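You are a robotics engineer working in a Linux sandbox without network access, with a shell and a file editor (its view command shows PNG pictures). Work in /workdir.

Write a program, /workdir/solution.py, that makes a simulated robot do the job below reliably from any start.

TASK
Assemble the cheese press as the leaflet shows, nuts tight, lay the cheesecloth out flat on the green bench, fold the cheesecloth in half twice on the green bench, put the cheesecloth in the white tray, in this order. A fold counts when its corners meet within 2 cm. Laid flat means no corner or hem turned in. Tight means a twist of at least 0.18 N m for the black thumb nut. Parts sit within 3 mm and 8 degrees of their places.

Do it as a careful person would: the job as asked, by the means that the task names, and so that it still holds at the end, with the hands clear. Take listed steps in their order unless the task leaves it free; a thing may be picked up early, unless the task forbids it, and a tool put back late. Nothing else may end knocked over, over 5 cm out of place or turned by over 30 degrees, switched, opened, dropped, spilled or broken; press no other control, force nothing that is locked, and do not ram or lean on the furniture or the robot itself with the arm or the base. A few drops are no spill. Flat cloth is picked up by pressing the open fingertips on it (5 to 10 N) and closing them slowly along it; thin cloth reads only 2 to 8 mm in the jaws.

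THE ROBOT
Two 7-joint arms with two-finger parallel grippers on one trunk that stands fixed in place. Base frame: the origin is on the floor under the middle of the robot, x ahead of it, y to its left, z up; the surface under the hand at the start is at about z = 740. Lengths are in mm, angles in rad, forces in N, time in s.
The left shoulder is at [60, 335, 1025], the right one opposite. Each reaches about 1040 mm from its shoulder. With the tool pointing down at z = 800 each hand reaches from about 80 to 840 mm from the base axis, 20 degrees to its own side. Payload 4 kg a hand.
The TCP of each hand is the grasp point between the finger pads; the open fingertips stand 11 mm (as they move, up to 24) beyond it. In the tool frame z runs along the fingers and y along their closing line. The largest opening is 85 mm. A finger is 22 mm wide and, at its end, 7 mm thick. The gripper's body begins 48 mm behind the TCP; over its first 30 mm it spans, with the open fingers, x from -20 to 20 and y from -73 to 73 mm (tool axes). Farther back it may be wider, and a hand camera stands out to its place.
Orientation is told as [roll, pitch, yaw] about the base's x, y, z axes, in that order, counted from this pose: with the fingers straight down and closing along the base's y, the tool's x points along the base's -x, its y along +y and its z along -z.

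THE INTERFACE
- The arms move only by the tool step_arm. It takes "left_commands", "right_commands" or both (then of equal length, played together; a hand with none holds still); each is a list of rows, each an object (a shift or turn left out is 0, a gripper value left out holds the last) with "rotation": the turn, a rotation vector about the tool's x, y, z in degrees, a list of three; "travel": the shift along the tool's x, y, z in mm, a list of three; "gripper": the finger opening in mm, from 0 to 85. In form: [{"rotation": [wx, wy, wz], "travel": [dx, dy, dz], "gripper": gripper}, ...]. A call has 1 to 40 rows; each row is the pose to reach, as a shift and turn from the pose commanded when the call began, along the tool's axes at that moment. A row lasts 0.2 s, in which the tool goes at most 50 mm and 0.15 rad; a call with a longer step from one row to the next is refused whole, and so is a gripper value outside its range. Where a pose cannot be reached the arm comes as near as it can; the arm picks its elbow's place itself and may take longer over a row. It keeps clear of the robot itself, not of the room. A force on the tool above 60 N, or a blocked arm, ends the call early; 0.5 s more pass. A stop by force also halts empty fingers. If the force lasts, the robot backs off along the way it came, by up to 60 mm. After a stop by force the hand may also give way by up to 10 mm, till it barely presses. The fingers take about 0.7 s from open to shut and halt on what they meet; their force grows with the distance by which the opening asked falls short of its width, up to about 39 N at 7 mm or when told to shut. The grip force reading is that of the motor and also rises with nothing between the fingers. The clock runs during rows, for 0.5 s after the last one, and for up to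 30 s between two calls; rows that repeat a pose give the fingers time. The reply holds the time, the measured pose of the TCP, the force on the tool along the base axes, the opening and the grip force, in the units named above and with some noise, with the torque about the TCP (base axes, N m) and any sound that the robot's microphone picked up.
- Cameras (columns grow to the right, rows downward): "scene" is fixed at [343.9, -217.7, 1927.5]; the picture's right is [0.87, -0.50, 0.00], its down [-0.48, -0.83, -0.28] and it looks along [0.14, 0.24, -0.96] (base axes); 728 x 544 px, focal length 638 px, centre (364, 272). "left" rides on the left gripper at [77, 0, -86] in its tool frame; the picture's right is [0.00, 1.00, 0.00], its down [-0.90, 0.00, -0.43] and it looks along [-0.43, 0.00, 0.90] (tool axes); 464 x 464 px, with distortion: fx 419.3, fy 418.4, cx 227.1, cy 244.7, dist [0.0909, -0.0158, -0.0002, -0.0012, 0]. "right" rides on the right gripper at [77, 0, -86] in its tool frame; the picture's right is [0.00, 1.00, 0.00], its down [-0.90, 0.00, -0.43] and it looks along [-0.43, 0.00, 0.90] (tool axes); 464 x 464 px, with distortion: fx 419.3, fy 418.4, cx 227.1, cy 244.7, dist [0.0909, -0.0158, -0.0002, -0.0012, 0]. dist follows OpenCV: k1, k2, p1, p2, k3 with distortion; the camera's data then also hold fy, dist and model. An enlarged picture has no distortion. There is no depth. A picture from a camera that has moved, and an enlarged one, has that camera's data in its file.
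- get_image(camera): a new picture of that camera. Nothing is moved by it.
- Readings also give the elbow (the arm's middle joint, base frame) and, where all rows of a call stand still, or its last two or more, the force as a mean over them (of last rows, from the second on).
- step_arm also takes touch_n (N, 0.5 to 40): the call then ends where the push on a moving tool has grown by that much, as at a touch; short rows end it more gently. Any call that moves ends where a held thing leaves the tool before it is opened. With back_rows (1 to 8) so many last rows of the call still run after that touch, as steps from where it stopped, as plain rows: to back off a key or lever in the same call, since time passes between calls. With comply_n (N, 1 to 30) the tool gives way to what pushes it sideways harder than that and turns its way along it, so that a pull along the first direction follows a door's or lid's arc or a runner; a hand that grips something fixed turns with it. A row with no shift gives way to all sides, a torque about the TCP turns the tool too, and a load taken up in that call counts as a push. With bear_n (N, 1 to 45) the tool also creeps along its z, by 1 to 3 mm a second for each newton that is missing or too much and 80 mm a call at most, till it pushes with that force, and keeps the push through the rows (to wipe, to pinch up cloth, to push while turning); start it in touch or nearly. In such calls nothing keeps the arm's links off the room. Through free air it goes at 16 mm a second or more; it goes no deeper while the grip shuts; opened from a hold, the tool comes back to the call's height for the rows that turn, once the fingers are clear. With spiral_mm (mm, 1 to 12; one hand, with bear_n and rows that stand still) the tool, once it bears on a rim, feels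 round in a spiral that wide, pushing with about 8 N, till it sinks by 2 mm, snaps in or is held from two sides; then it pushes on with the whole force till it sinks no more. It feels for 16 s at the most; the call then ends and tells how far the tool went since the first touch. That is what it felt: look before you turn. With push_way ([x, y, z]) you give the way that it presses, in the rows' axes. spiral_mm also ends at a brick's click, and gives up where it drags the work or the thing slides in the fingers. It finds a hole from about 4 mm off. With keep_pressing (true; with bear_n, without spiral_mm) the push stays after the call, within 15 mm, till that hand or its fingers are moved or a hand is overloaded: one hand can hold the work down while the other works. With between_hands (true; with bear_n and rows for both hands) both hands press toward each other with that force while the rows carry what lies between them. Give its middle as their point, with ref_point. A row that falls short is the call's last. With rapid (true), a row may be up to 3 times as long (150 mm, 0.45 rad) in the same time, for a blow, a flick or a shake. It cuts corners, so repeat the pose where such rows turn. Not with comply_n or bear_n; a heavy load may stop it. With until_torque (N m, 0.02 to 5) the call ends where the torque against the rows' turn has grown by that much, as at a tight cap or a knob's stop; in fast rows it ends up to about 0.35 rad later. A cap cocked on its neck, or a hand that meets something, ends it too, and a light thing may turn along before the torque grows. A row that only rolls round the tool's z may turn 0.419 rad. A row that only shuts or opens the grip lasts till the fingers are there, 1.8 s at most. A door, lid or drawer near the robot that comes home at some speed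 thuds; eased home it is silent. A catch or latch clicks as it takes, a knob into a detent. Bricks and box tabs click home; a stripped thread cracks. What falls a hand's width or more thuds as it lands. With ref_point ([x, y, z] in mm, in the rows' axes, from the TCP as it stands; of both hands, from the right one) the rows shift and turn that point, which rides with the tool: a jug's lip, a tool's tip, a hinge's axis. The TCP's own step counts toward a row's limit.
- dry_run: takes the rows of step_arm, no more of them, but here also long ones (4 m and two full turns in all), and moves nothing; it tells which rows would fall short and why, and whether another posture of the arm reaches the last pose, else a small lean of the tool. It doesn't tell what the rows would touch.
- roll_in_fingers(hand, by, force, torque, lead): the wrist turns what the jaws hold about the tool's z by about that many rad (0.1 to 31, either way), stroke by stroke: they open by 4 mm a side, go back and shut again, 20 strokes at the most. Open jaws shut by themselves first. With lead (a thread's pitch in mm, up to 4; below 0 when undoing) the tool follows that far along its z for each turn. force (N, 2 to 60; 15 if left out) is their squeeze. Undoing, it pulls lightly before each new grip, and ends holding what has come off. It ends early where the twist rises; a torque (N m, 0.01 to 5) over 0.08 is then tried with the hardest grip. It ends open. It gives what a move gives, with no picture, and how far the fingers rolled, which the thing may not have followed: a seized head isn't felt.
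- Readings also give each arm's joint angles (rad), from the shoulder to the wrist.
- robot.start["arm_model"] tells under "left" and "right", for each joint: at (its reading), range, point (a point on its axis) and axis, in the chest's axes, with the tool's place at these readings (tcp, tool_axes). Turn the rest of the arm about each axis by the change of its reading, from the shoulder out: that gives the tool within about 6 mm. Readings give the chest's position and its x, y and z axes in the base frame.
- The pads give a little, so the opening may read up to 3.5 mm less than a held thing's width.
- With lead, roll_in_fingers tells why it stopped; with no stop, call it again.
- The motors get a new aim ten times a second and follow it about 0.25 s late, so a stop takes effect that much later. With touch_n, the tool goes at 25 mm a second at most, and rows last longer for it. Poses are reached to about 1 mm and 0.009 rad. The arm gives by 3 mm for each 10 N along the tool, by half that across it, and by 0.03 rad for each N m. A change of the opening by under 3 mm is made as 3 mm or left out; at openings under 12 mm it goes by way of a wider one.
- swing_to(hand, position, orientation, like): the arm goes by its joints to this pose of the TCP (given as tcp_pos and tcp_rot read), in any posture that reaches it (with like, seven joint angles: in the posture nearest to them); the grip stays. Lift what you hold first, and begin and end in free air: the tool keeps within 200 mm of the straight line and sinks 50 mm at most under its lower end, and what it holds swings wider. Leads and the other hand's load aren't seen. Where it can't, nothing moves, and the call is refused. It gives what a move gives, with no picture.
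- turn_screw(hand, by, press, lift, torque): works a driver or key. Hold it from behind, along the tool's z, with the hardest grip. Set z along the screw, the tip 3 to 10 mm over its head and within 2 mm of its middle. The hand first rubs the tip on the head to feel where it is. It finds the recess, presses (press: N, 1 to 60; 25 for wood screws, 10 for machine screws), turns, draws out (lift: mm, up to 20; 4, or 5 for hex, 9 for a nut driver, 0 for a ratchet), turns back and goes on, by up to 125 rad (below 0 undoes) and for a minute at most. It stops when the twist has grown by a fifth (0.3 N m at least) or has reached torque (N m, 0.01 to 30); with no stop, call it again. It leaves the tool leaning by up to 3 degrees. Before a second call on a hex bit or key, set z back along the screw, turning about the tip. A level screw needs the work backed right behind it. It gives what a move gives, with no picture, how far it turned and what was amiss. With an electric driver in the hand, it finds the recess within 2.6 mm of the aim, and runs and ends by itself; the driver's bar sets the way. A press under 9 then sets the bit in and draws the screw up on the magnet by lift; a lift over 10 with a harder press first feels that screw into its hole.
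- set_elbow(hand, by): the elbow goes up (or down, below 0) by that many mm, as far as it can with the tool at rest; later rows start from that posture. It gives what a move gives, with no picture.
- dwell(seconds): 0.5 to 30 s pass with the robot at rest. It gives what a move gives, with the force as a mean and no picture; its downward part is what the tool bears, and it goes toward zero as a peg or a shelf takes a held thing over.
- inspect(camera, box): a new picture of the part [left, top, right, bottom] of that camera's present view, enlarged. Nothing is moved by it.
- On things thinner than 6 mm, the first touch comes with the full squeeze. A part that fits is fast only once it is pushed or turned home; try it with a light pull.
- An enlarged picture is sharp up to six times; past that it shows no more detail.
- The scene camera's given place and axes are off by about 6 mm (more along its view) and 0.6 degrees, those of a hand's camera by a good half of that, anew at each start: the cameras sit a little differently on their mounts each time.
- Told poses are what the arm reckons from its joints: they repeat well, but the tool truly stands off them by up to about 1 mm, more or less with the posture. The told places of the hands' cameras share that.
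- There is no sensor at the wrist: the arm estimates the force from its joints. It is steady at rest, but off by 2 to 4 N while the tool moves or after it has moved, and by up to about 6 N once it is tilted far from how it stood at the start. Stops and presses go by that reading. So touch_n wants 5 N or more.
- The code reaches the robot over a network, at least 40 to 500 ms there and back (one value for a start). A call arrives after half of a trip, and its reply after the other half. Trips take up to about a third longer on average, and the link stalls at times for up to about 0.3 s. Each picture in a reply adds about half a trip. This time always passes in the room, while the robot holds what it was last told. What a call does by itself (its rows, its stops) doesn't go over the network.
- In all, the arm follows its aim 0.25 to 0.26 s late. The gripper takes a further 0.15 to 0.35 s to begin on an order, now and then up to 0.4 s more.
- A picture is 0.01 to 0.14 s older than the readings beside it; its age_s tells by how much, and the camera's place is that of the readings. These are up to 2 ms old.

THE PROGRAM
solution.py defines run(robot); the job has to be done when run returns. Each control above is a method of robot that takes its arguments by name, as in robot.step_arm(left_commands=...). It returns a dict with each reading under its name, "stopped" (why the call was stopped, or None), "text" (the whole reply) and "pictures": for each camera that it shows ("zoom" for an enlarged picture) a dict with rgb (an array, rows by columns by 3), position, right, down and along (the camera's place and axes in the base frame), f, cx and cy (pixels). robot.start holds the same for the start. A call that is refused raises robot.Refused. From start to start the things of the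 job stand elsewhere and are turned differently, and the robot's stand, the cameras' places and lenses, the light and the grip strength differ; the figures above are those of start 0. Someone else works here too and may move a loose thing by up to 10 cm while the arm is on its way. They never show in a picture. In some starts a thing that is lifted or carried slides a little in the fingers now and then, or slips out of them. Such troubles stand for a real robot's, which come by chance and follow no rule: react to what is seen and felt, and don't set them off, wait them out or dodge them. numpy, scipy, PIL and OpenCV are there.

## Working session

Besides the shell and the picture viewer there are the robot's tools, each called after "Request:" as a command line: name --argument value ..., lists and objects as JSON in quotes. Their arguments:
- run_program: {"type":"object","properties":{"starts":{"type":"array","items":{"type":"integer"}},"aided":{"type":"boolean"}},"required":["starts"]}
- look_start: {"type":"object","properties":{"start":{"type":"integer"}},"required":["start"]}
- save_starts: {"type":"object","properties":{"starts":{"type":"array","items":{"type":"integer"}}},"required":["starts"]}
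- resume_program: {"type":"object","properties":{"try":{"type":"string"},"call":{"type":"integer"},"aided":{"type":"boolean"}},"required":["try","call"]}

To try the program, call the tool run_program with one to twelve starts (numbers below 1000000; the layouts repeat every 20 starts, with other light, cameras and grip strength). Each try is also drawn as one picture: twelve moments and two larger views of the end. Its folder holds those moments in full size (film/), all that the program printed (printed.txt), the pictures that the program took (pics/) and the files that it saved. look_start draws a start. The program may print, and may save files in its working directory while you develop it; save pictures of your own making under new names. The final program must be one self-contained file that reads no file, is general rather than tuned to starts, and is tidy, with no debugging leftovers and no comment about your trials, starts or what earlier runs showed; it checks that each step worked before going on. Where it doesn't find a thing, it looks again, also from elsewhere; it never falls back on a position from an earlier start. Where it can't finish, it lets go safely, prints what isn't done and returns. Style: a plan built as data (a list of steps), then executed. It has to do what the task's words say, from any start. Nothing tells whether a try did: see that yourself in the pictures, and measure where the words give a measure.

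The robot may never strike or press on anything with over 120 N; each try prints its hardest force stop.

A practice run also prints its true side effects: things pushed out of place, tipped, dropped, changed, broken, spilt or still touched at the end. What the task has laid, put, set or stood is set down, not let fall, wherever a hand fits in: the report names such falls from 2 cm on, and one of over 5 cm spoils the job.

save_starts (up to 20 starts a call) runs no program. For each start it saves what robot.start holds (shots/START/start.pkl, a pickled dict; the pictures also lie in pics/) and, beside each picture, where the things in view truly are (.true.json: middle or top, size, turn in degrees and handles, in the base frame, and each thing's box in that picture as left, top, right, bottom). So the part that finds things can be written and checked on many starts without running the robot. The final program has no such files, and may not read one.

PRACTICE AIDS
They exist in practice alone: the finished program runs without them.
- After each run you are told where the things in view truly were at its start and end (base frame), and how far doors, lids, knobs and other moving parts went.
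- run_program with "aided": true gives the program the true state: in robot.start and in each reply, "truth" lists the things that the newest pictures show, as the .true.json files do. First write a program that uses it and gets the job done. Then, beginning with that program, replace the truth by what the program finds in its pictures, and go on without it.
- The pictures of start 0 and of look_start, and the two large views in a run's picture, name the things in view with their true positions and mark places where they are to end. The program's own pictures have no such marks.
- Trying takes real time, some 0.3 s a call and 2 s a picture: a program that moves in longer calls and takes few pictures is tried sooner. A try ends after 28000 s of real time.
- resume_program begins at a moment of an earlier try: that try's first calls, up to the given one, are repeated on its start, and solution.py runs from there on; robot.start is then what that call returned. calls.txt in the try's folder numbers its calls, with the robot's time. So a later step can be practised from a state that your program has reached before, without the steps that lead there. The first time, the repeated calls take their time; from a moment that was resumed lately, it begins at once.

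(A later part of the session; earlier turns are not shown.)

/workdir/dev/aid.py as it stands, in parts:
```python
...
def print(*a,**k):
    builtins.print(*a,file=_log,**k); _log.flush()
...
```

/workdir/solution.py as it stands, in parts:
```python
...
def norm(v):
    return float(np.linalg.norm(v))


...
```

Request:
run_program --starts '[300,301,303,305,306,308,312,313,316,319]'

```text
start 300: the program ran to its end; ended at 982 s after 329 calls; force stops 0; side effects: none; picture: runs/077_start300/film.png
truly, at the start (base frame, mm): cheese press base middle [691.0, 265.0, 810.0], turned 153.0 degrees; cheese hoop middle [528.0, 439.0, 774.0], turned -159.0 degrees; wooden follower middle [490.0, 300.0, 784.0], turned -90.0 degrees; press bar middle [380.0, 360.0, 766.0], turned -90.0 degrees; black thumb nut middle [342.0, 231.0, 753.0], turned 102.0 degrees; black thumb nut middle [532.0, 227.0, 757.0], turned 11.0 degrees; cheesecloth middle [504.0, -19.0, 748.0], its own corners [[641.0, -134.0, 741.0], [645.0, 66.0, 741.0], [355.0, 63.0, 741.0], [389.0, -156.0, 742.0]], 61% lying open; green bench top [713.0, -120.0, 740.0], turned -90.0 degrees; cloth tray top [678.0, -311.0, 744.0], turned -81.0 degrees; press parts board middle [450.0, 325.0, 748.0], turned -90.0 degrees
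truly, at the end (base frame, mm): cheese press base middle [691.0, 266.0, 810.0], turned 114.0 degrees; cheese hoop middle [690.0, 267.0, 789.0], turned 107.0 degrees; wooden follower middle [690.0, 266.0, 804.0], turned -151.0 degrees; press bar middle [690.0, 266.0, 848.0], turned 114.0 degrees; black thumb nut middle [720.0, 200.0, 865.0], turned -142.0 degrees; black thumb nut middle [662.0, 332.0, 865.0], turned -41.0 degrees; cheesecloth middle [670.0, -295.0, 748.0], its own corners [[715.0, -195.0, 745.0], [743.0, -229.0, 745.0], [705.0, -198.0, 760.0], [708.0, -191.0, 745.0]], 28% lying open; green bench top [713.0, -120.0, 740.0], turned -90.0 degrees; cloth tray top [678.0, -311.0, 744.0], turned -81.0 degrees; brown shorts middle [711.0, -582.0, 772.0], its own corners (two of the hem, then the upper outer ends) [[668.0, -543.0, 741.0], [688.0, -650.0, 741.0], [716.0, -661.0, 763.0], [625.0, -550.0, 741.0]], the middle of its top edge [724.0, -662.0, 791.0], 21% lying open; press parts board middle [450.0, 325.0, 748.0], turned -90.0 degrees
Done: the press is assembled and the folded cloth lies in the tray.

start 301: the program ran to its end; ended at 1114 s after 320 calls; force stops 0; side effects: none; picture: runs/077_start301/film.png
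truly, at the start (base frame, mm): cheese press base middle [638.0, 226.0, 810.0], turned -113.0 degrees; cheese hoop middle [452.0, 393.0, 775.0], turned -155.0 degrees; wooden follower middle [431.0, 252.0, 784.0], turned -91.0 degrees; press bar middle [323.0, 341.0, 765.0], turned -119.0 degrees; black thumb nut middle [369.0, 179.0, 757.0], turned 23.0 degrees; black thumb nut middle [480.0, 176.0, 757.0], turned -160.0 degrees; cheesecloth middle [454.0, -79.0, 750.0], its own corners [[569.0, -177.0, 741.0], [595.0, -12.0, 741.0], [317.0, 18.0, 741.0], [318.0, -195.0, 741.0]], 56% lying open; green bench top [663.0, -170.0, 740.0], turned -90.0 degrees; cloth tray top [523.0, -358.0, 744.0], turned -74.0 degrees; white tray middle [523.0, -358.0, 755.0], turned -74.0 degrees; press parts board middle [392.0, 278.0, 748.0], turned -91.0 degrees
truly, at the end (base frame, mm): cheese press base middle [639.0, 226.0, 810.0], turned -114.0 degrees; cheese hoop middle [639.0, 227.0, 789.0], turned -98.0 degrees; wooden follower middle [638.0, 226.0, 804.0], turned -12.0 degrees; press bar middle [639.0, 226.0, 848.0], turned -113.0 degrees; black thumb nut middle [610.0, 160.0, 865.0], turned -60.0 degrees; black thumb nut middle [667.0, 292.0, 865.0], turned -92.0 degrees; cheesecloth middle [507.0, -361.0, 747.0], its own corners [[548.0, -259.0, 745.0], [542.0, -262.0, 753.0], [532.0, -263.0, 753.0], [537.0, -260.0, 755.0]], 27% lying open; green bench top [663.0, -170.0, 740.0], turned -90.0 degrees; cloth tray top [524.0, -358.0, 744.0], turned -74.0 degrees; brown shorts middle [661.0, -632.0, 772.0], its own corners (two of the hem, then the upper outer ends) [[618.0, -593.0, 741.0], [638.0, -700.0, 741.0], [666.0, -711.0, 763.0], [575.0, -600.0, 741.0]],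 the middle of its top edge [674.0, -712.0, 791.0], 21% lying open; white tray middle [524.0, -358.0, 755.0], turned -74.0 degrees; press parts board middle [392.0, 278.0, 748.0], turned -91.0 degrees
Done: the press is assembled and the folded cloth lies in the tray.

start 303: the program ran to its end; ended at 1232 s after 427 calls; force stops 0; side effects: none; picture: runs/077_start303/film.png
truly, at the start (base frame, mm): cheese press base middle [660.0, 356.0, 810.0], turned 42.0 degrees; cheese hoop middle [461.0, 489.0, 774.0], turned -166.0 degrees; wooden follower middle [446.0, 358.0, 784.0], turned -77.0 degrees; press bar middle [324.0, 395.0, 766.0], turned -87.0 degrees; black thumb nut middle [386.0, 222.0, 753.0], turned 114.0 degrees; black thumb nut middle [453.0, 243.0, 757.0], turned -112.0 degrees; cheesecloth middle [492.0, 28.0, 748.0], its own corners [[625.0, -88.0, 741.0], [639.0, 96.0, 741.0], [346.0, 119.0, 741.0], [368.0, -100.0, 741.0]], 59% lying open; green bench top [663.0, -70.0, 740.0], turned -90.0 degrees; cloth tray top [585.0, -265.0, 744.0], turned -82.0 degrees; white tray middle [585.0, -265.0, 755.0], turned -82.0 degrees; press parts board middle [396.0, 364.0, 748.0], turned -87.0 degrees
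truly, at the end (base frame, mm): cheese press base middle [661.0, 357.0, 810.0], turned 41.0 degrees; cheese hoop middle [661.0, 356.0, 789.0], turned -150.0 degrees; wooden follower middle [660.0, 357.0, 804.0], turned -39.0 degrees; press bar middle [661.0, 358.0, 848.0], turned -138.0 degrees; black thumb nut middle [715.0, 404.0, 865.0], turned -134.0 degrees; black thumb nut middle [607.0, 309.0, 865.0], turned 121.0 degrees; cheesecloth middle [402.0, 33.0, 742.0], its own corners [[470.0, -119.0, 749.0], [472.0, 193.0, 741.0], [471.0, 194.0, 741.0], [472.0, -112.0, 748.0]], 48% lying open; green bench top [663.0, -70.0, 740.0], turned -90.0 degrees; cloth tray top [585.0, -265.0, 744.0], turned -82.0 degrees; brown shorts middle [661.0, -532.0, 772.0], its own corners (two of the hem, then the upper outer ends) [[618.0, -493.0, 741.0], [638.0, -599.0, 741.0], [666.0, -610.0, 763.0], [575.0, -500.0, 741.0]], the middle of its top edge [675.0, -612.0, 791.0], 21% lying open; press parts board middle [396.0, 364.0, 748.0], turned -87.0 degrees
stand the hoop on the base: something is in the way of the fingers at the hoop
lay the cloth out flat: the right hand does not hold the cloth
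fold the cloth in half: the corners do not meet
lay the cloth out flat: the right hand does not hold the cloth
lay the cloth out flat: the cloth does not lie flat
Not done: lay the cloth out flat; fold the cloth in half; fold the cloth in half again; put the cloth in the tray; put the tray back in its place

start 305: the program ran to its end; ended at 1073 s after 333 calls; force stops 0; side effects: none; picture: runs/077_start305/film.png
truly, at the start (base frame, mm): cheese press base middle [585.0, 391.0, 810.0], turned 58.0 degrees; cheese hoop middle [376.0, 476.0, 775.0], turned -125.0 degrees; wooden follower middle [365.0, 340.0, 784.0], turned -63.0 degrees; press bar middle [250.0, 421.0, 755.0], turned 87.0 degrees; black thumb nut middle [412.0, 258.0, 757.0], turned -5.0 degrees; black thumb nut middle [280.0, 274.0, 758.0], turned 130.0 degrees; cheesecloth middle [446.0, 37.0, 751.0], its own corners [[536.0, -100.0, 741.0], [606.0, 76.0, 741.0], [325.0, 157.0, 741.0], [305.0, -64.0, 741.0]], 57% lying open; green bench top [613.0, -70.0, 740.0], turned -90.0 degrees; cloth tray top [532.0, -245.0, 744.0], turned -118.0 degrees; white tray middle [532.0, -245.0, 755.0], turned -118.0 degrees; press parts board middle [359.0, 368.0, 748.0], turned -90.0 degrees; cheese press leaflet middle [880.0, 5.0, 873.0], turned -87.0 degrees
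truly, at the end (base frame, mm): cheese press base middle [585.0, 391.0, 810.0], turned 58.0 degrees; cheese hoop middle [585.0, 390.0, 789.0], turned -89.0 degrees; wooden follower middle [586.0, 392.0, 804.0], turned -4.0 degrees; press bar middle [586.0, 391.0, 848.0], turned 59.0 degrees; black thumb nut middle [547.0, 329.0, 865.0], turned -104.0 degrees; black thumb nut middle [623.0, 452.0, 865.0], turned -162.0 degrees; cheesecloth middle [530.0, -258.0, 747.0], its own corners [[638.0, -232.0, 745.0], [628.0, -227.0, 753.0], [624.0, -220.0, 754.0], [636.0, -226.0, 745.0]], 27% lying open; green bench top [613.0, -70.0, 740.0], turned -90.0 degrees; cloth tray top [527.0, -251.0, 744.0], turned -118.0 degrees; brown shorts middle [610.0, -534.0, 772.0], its own corners (two of the hem, then the upper outer ends) [[567.0, -499.0, 741.0], [588.0, -599.0, 741.0], [617.0, -612.0, 762.0], [521.0, -507.0, 741.0]], the middle of its top edge [625.0, -613.0, 791.0], 21% lying open; press parts board middle [359.0, 368.0, 748.0], turned -90.0 degrees
Done: the press is assembled and the folded cloth lies in the tray.

start 306: the program ran to its end; ended at 1081 s after 327 calls; force stops 0; side effects: none; picture: runs/077_start306/film.png
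truly, at the start (base frame, mm): cheese press base middle [635.0, 329.0, 810.0], turned 163.0 degrees; cheese hoop middle [440.0, 410.0, 775.0], turned -90.0 degrees; wooden follower middle [440.0, 300.0, 784.0], turned -90.0 degrees; press bar middle [292.0, 409.0, 755.0], turned 90.0 degrees; black thumb nut middle [341.0, 179.0, 750.0], turned -99.0 degrees; black thumb nut middle [363.0, 243.0, 757.0], turned -157.0 degrees; cheesecloth middle [522.0, -5.0, 749.0], its own corners [[639.0, -109.0, 741.0], [669.0, 60.0, 741.0], [385.0, 95.0, 741.0], [389.0, -127.0, 741.0]], 57% lying open; green bench top [663.0, -120.0, 740.0], turned -90.0 degrees; cloth tray top [576.0, -262.0, 744.0], turned -93.0 degrees; press parts board middle [400.0, 325.0, 748.0], turned -90.0 degrees; white tray middle [576.0, -262.0, 755.0], turned -93.0 degrees
truly, at the end (base frame, mm): cheese press base middle [635.0, 329.0, 810.0], turned 163.0 degrees; cheese hoop middle [636.0, 329.0, 789.0], turned -118.0 degrees; wooden follower middle [636.0, 329.0, 804.0], turned -102.0 degrees; press bar middle [635.0, 329.0, 848.0], turned -17.0 degrees; black thumb nut middle [566.0, 350.0, 865.0], turned 5.0 degrees; black thumb nut middle [704.0, 308.0, 865.0], turned 2.0 degrees; cheesecloth middle [564.0, -255.0, 747.0], its own corners [[641.0, -178.0, 745.0], [633.0, -180.0, 751.0], [624.0, -173.0, 754.0], [639.0, -171.0, 745.0]], 27% lying open; green bench top [663.0, -120.0, 740.0], turned -90.0 degrees; cloth tray top [575.0, -260.0, 744.0], turned -93.0 degrees; brown shorts middle [661.0, -582.0, 772.0], its own corners (two of the hem, then the upper outer ends) [[618.0, -543.0, 741.0], [638.0, -649.0, 741.0], [666.0, -660.0, 763.0], [575.0, -550.0, 741.0]], the middle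 of its top edge [675.0, -662.0, 791.0], 21% lying open; press parts board middle [398.0, 325.0, 748.0], turned -91.0 degrees
put the bar on the rods: the fingers missed the bar
Done: the press is assembled and the folded cloth lies in the tray.

start 308: the program ran to its end; ended at 242 s after 106 calls; force stops 0; side effects: none; picture: runs/077_start308/film.png
truly, at the start (base frame, mm): cheese press base middle [740.0, 286.0, 810.0], turned -23.0 degrees; cheese hoop middle [543.0, 405.0, 775.0], turned 86.0 degrees; wooden follower middle [540.0, 263.0, 784.0], turned -92.0 degrees; press bar middle [467.0, 310.0, 762.0], turned -91.0 degrees; black thumb nut middle [409.0, 295.0, 757.0], turned -133.0 degrees; black thumb nut middle [411.0, 220.0, 757.0], turned -156.0 degrees; cheesecloth middle [646.0, -12.0, 748.0], its own corners [[751.0, -153.0, 741.0], [801.0, 35.0, 741.0], [515.0, 97.0, 741.0], [509.0, -126.0, 741.0]], 58% lying open; green bench top [763.0, -170.0, 740.0], turned -90.0 degrees; cloth tray top [673.0, -318.0, 744.0], turned -78.0 degrees; white tray middle [673.0, -318.0, 755.0], turned -78.0 degrees; press parts board middle [501.0, 289.0, 748.0], turned -92.0 degrees
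truly, at the end (base frame, mm): cheese press base middle [719.0, 338.0, 810.0], turned -100.0 degrees; cheese hoop middle [733.0, 307.0, 793.0], turned 26.0 degrees; wooden follower middle [540.0, 263.0, 784.0], turned -92.0 degrees; press bar middle [467.0, 310.0, 762.0], turned -91.0 degrees; black thumb nut middle [409.0, 295.0, 757.0], turned -133.0 degrees; black thumb nut middle [411.0, 220.0, 757.0], turned -156.0 degrees; cheesecloth middle [646.0, -12.0, 748.0], its own corners [[751.0, -153.0, 741.0], [801.0, 35.0, 741.0], [515.0, 97.0, 741.0], [509.0, -126.0, 741.0]], 58% lying open; green bench top [763.0, -170.0, 740.0], turned -90.0 degrees; cloth tray top [673.0, -318.0, 744.0], turned -78.0 degrees; press parts board middle [501.0, 289.0, 748.0], turned -92.0 degrees; brown shorts middle [761.0, -632.0, 772.0], its own corners (two of the hem, then the upper outer ends) [[718.0, -592.0, 741.0], [738.0, -699.0, 741.0], [766.0, -710.0, 763.0], [675.0, -600.0, 741.0]], the middle of its top edge [775.0, -712.0, 791.0], 21% lying open
stand the hoop on the base: no loose hoop was found
stand the hoop on the base: no loose hoop was found
stand the hoop on the base: no loose hoop was found
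stand the hoop on the base: no loose hoop was found
Not done: stand the hoop on the base; put the follower in the hoop; put the bar on the rods; start the first nut; start the second nut; tighten the nuts; make room for the cloth; lay the cloth out flat; fold the cloth in half; fold the cloth in half again; put the cloth in the tray; put the tray back in its place

start 312: the program ran to its end; ended at 292 s after 164 calls; force stops 0; side effects: none; picture: runs/077_start312/film.png
truly, at the start (base frame, mm): cheese press base middle [630.0, 204.0, 810.0], turned -85.0 degrees; cheese hoop middle [436.0, 295.0, 775.0], turned -86.0 degrees; wooden follower middle [408.0, 177.0, 784.0], turned 0.0 degrees; press bar middle [303.0, 100.0, 756.0], turned 94.0 degrees; black thumb nut middle [488.0, 80.0, 757.0], turned 83.0 degrees; black thumb nut middle [500.0, 184.0, 757.0], turned -114.0 degrees; cheesecloth middle [525.0, -115.0, 750.0], its own corners [[632.0, -209.0, 741.0], [678.0, -65.0, 741.0], [391.0, -12.0, 741.0], [388.0, -231.0, 741.0]], 56% lying open; green bench top [663.0, -220.0, 740.0], turned -90.0 degrees; cloth tray top [598.0, -360.0, 744.0], turned -71.0 degrees; white tray middle [598.0, -360.0, 755.0], turned -71.0 degrees; press parts board middle [402.0, 207.0, 748.0], turned -86.0 degrees
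truly, at the end (base frame, mm): cheese press base middle [630.0, 204.0, 810.0], turned -85.0 degrees; cheese hoop middle [630.0, 204.0, 789.0], turned -167.0 degrees; wooden follower middle [629.0, 205.0, 804.0], turned -61.0 degrees; press bar middle [629.0, 203.0, 848.0], turned 95.0 degrees; black thumb nut middle [532.0, 205.0, 748.0], turned 149.0 degrees; black thumb nut middle [624.0, 276.0, 872.0], turned -122.0 degrees; cheesecloth middle [525.0, -115.0, 750.0], its own corners [[632.0, -209.0, 741.0], [678.0, -65.0, 741.0], [391.0, -12.0, 741.0], [388.0, -231.0, 741.0]], 56% lying open; green bench top [663.0, -220.0, 740.0], turned -90.0 degrees; cloth tray top [598.0, -360.0, 744.0], turned -71.0 degrees; press parts board middle [402.0, 207.0, 748.0], turned -86.0 degrees; brown shorts middle [661.0, -682.0, 772.0], its own corners (two of the hem, then the upper outer ends) [[618.0, -643.0, 741.0], [638.0, -749.0, 741.0], [666.0, -760.0, 763.0], [575.0, -650.0, 741.0]], the middle of its top edge [675.0, -762.0, 791.0], 21% lying open; white tray middle [598.0, -360.0, 755.0], turned -71.0 degrees; cheese press leaflet middle [924.0, 33.0, 873.0], turned -99.0 degrees
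start the first nut: the left hand did not get through: stopped in row 8 (left hand): the held thing left the tool; the commanded pose is now the measured one
start the second nut: the fingers missed the nut
start the second nut: the fingers missed the nut
start the second nut: the fingers missed the nut
start the second nut: something is in the way of the fingers at the nut
Not done: start the second nut; tighten the nuts; make room for the cloth; lay the cloth out flat; fold the cloth in half; fold the cloth in half again; put the cloth in the tray; put the tray back in its place

start 313: the program ran to its end; ended at 946 s after 296 calls; force stops 0; side effects: none; picture: runs/077_start313/film.png
truly, at the start (base frame, mm): cheese press base middle [640.0, 304.0, 810.0], turned -148.0 degrees; cheese hoop middle [421.0, 391.0, 775.0], turned 24.0 degrees; wooden follower middle [395.0, 248.0, 784.0], turned 89.0 degrees; press bar middle [312.0, 312.0, 766.0], turned -88.0 degrees; black thumb nut middle [290.0, 170.0, 757.0], turned 18.0 degrees; black thumb nut middle [415.0, 147.0, 757.0], turned 173.0 degrees; cheesecloth middle [509.0, -70.0, 751.0], its own corners [[639.0, -145.0, 741.0], [651.0, 20.0, 741.0], [358.0, 10.0, 741.0], [401.0, -207.0, 741.0]], 59% lying open; green bench top [663.0, -170.0, 740.0], turned -90.0 degrees; cloth tray top [595.0, -349.0, 744.0], turned -102.0 degrees; white tray middle [595.0, -349.0, 755.0], turned -102.0 degrees; press parts board middle [383.0, 280.0, 748.0], turned -88.0 degrees
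truly, at the end (base frame, mm): cheese press base middle [640.0, 304.0, 810.0], turned -148.0 degrees; cheese hoop middle [641.0, 304.0, 789.0], turned 49.0 degrees; wooden follower middle [640.0, 305.0, 804.0], turned 134.0 degrees; press bar middle [641.0, 304.0, 848.0], turned 32.0 degrees; black thumb nut middle [578.0, 267.0, 865.0], turned -103.0 degrees; black thumb nut middle [701.0, 342.0, 865.0], turned -149.0 degrees; cheesecloth middle [603.0, -347.0, 748.0], its own corners [[697.0, -296.0, 745.0], [691.0, -302.0, 749.0], [693.0, -289.0, 756.0], [690.0, -290.0, 745.0]], 27% lying open; green bench top [663.0, -170.0, 740.0], turned -90.0 degrees; cloth tray top [596.0, -356.0, 744.0], turned -102.0 degrees; brown shorts middle [661.0, -632.0, 772.0], its own corners (two of the hem, then the upper outer ends) [[618.0, -593.0, 741.0], [638.0, -699.0, 741.0], [666.0, -710.0, 763.0], [575.0, -600.0, 741.0]], the middle of its top edge [675.0, -712.0, 791.0], 21% lying open; white tray middle [596.0, -356.0, 755.0], turned -102.0 degrees; press parts board middle [383.0, 280.0, 748.0], turned -88.0 degrees
Done: the press is assembled and the folded cloth lies in the tray.

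start 316: the program ran to its end; ended at 1002 s after 296 calls; force stops 0; side effects: none; picture: runs/077_start316/film.png
truly, at the start (base frame, mm): cheese press base middle [620.0, 285.0, 810.0], turned -95.0 degrees; cheese hoop middle [362.0, 386.0, 775.0], turned -10.0 degrees; wooden follower middle [378.0, 273.0, 784.0], turned -89.0 degrees; press bar middle [267.0, 331.0, 766.0], turned -89.0 degrees; black thumb nut middle [274.0, 191.0, 757.0], turned -89.0 degrees; black thumb nut middle [386.0, 178.0, 757.0], turned 67.0 degrees; cheesecloth middle [482.0, 20.0, 748.0], its own corners [[615.0, -100.0, 741.0], [625.0, 99.0, 741.0], [332.0, 100.0, 741.0], [369.0, -115.0, 741.0]], 59% lying open; green bench top [613.0, -120.0, 740.0], turned -90.0 degrees; cloth tray top [455.0, -320.0, 744.0], turned -83.0 degrees; press parts board middle [338.0, 298.0, 748.0], turned -89.0 degrees; white tray middle [455.0, -320.0, 755.0], turned -83.0 degrees
truly, at the end (base frame, mm): cheese press base middle [620.0, 285.0, 810.0], turned -95.0 degrees; cheese hoop middle [621.0, 285.0, 789.0], turned -114.0 degrees; wooden follower middle [621.0, 286.0, 804.0], turned -173.0 degrees; press bar middle [621.0, 284.0, 848.0], turned -94.0 degrees; black thumb nut middle [614.0, 213.0, 865.0], turned -149.0 degrees; black thumb nut middle [626.0, 357.0, 865.0], turned 156.0 degrees; cheesecloth middle [444.0, -321.0, 746.0], its own corners [[520.0, -243.0, 745.0], [505.0, -240.0, 753.0], [499.0, -237.0, 754.0], [518.0, -236.0, 745.0]], 28% lying open; green bench top [613.0, -120.0, 740.0], turned -90.0 degrees; cloth tray top [450.0, -333.0, 744.0], turned -85.0 degrees; brown shorts middle [611.0, -582.0, 772.0], its own corners (two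 of the hem, then the upper outer ends) [[568.0, -543.0, 741.0], [588.0, -650.0, 741.0], [616.0, -661.0, 763.0], [525.0, -550.0, 741.0]], the middle of its top edge [624.0, -662.0, 791.0], 21% lying open; white tray middle [450.0, -333.0, 755.0], turned -85.0 degrees; press parts board middle [338.0, 298.0, 748.0], turned -89.0 degrees
Done: the press is assembled and the folded cloth lies in the tray.

start 319: the program ran to its end; ended at 1102 s after 339 calls; force stops 0; side effects: none; picture: runs/077_start319/film.png
truly, at the start (base frame, mm): cheese press base middle [690.0, 213.0, 810.0], turned 25.0 degrees; cheese hoop middle [481.0, 359.0, 775.0], turned -89.0 degrees; wooden follower middle [469.0, 251.0, 784.0], turned 112.0 degrees; press bar middle [372.0, 307.0, 766.0], turned -89.0 degrees; black thumb nut middle [353.0, 156.0, 757.0], turned 155.0 degrees; black thumb nut middle [523.0, 130.0, 750.0], turned -137.0 degrees; cheesecloth middle [559.0, -65.0, 751.0], its own corners [[703.0, -154.0, 741.0], [705.0, 4.0, 741.0], [414.0, 25.0, 741.0], [436.0, -189.0, 741.0]], 57% lying open; green bench top [713.0, -170.0, 740.0], turned -90.0 degrees; cloth tray top [576.0, -362.0, 744.0], turned -113.0 degrees; white tray middle [576.0, -362.0, 755.0], turned -113.0 degrees; press parts board middle [443.0, 273.0, 748.0], turned -89.0 degrees
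truly, at the end (base frame, mm): cheese press base middle [689.0, 211.0, 810.0], turned 56.0 degrees; cheese hoop middle [690.0, 211.0, 789.0], turned -34.0 degrees; wooden follower middle [690.0, 211.0, 804.0], turned 180.0 degrees; press bar middle [689.0, 213.0, 848.0], turned 56.0 degrees; black thumb nut middle [730.0, 271.0, 865.0], turned -146.0 degrees; black thumb nut middle [648.0, 152.0, 865.0], turned -127.0 degrees; cheesecloth middle [574.0, -359.0, 747.0], its own corners [[677.0, -319.0, 745.0], [667.0, -312.0, 751.0], [665.0, -310.0, 750.0], [675.0, -315.0, 745.0]], 27% lying open; green bench top [713.0, -170.0, 740.0], turned -90.0 degrees; cloth tray top [576.0, -366.0, 744.0], turned -112.0 degrees; brown shorts middle [709.0, -638.0, 772.0], its own corners (two of the hem, then the upper outer ends) [[668.0, -607.0, 741.0], [688.0, -699.0, 741.0], [718.0, -713.0, 762.0], [621.0, -625.0, 741.0]], the middle of its top edge [727.0, -715.0, 790.0], 21% lying open; white tray middle [576.0, -366.0, 755.0], turned -112.0 degrees; press parts board middle [437.0, 276.0, 748.0], turned -90.0 degrees
Done: the press is assembled and the folded cloth lies in the tray.
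```

```bash
cd /workdir && cmp solution.py dev/final077.txt && python3 - <<'E'
import numpy as np
T={300:[[715,-195,745],[743,-229,745],[705,-198,760],[708,-191,745]],
301:[[548,-259,745],[542,-262,753],[532,-263,753],[537,-260,755]],
305:[[638,-232,745],[628,-227,753],[624,-220,754],[636,-226,745]],
306:[[641,-178,745],[633,-180,751],[624,-173,754],[639,-171,745]],
313:[[697,-296,745],[691,-302,749],[693,-289,756],[690,-290,745]],
316:[[520,-243,745],[505,-240,753],[499,-237,754],[518,-236,745]],
319:[[677,-319,745],[667,-312,751],[665,-310,750],[675,-315,745]]}
for s,K in T.items():
    K=np.array(K,float); D=K[:,None]-K[None]
    print(s,'all pairs 2D/3D',np.linalg.norm(D[...,:2],axis=-1).max().round(1),np.linalg.norm(D,axis=-1).max().round(1))
E
```

```text
300 all pairs 2D/3D 51.7 51.7
301 all pairs 2D/3D 16.5 18.3
305 all pairs 2D/3D 18.4 20.5
306 all pairs 2D/3D 17.7 19.9
313 all pairs 2D/3D 13.2 14.9
316 all pairs 2D/3D 21.8 23.6
319 all pairs 2D/3D 15.0 15.8
```

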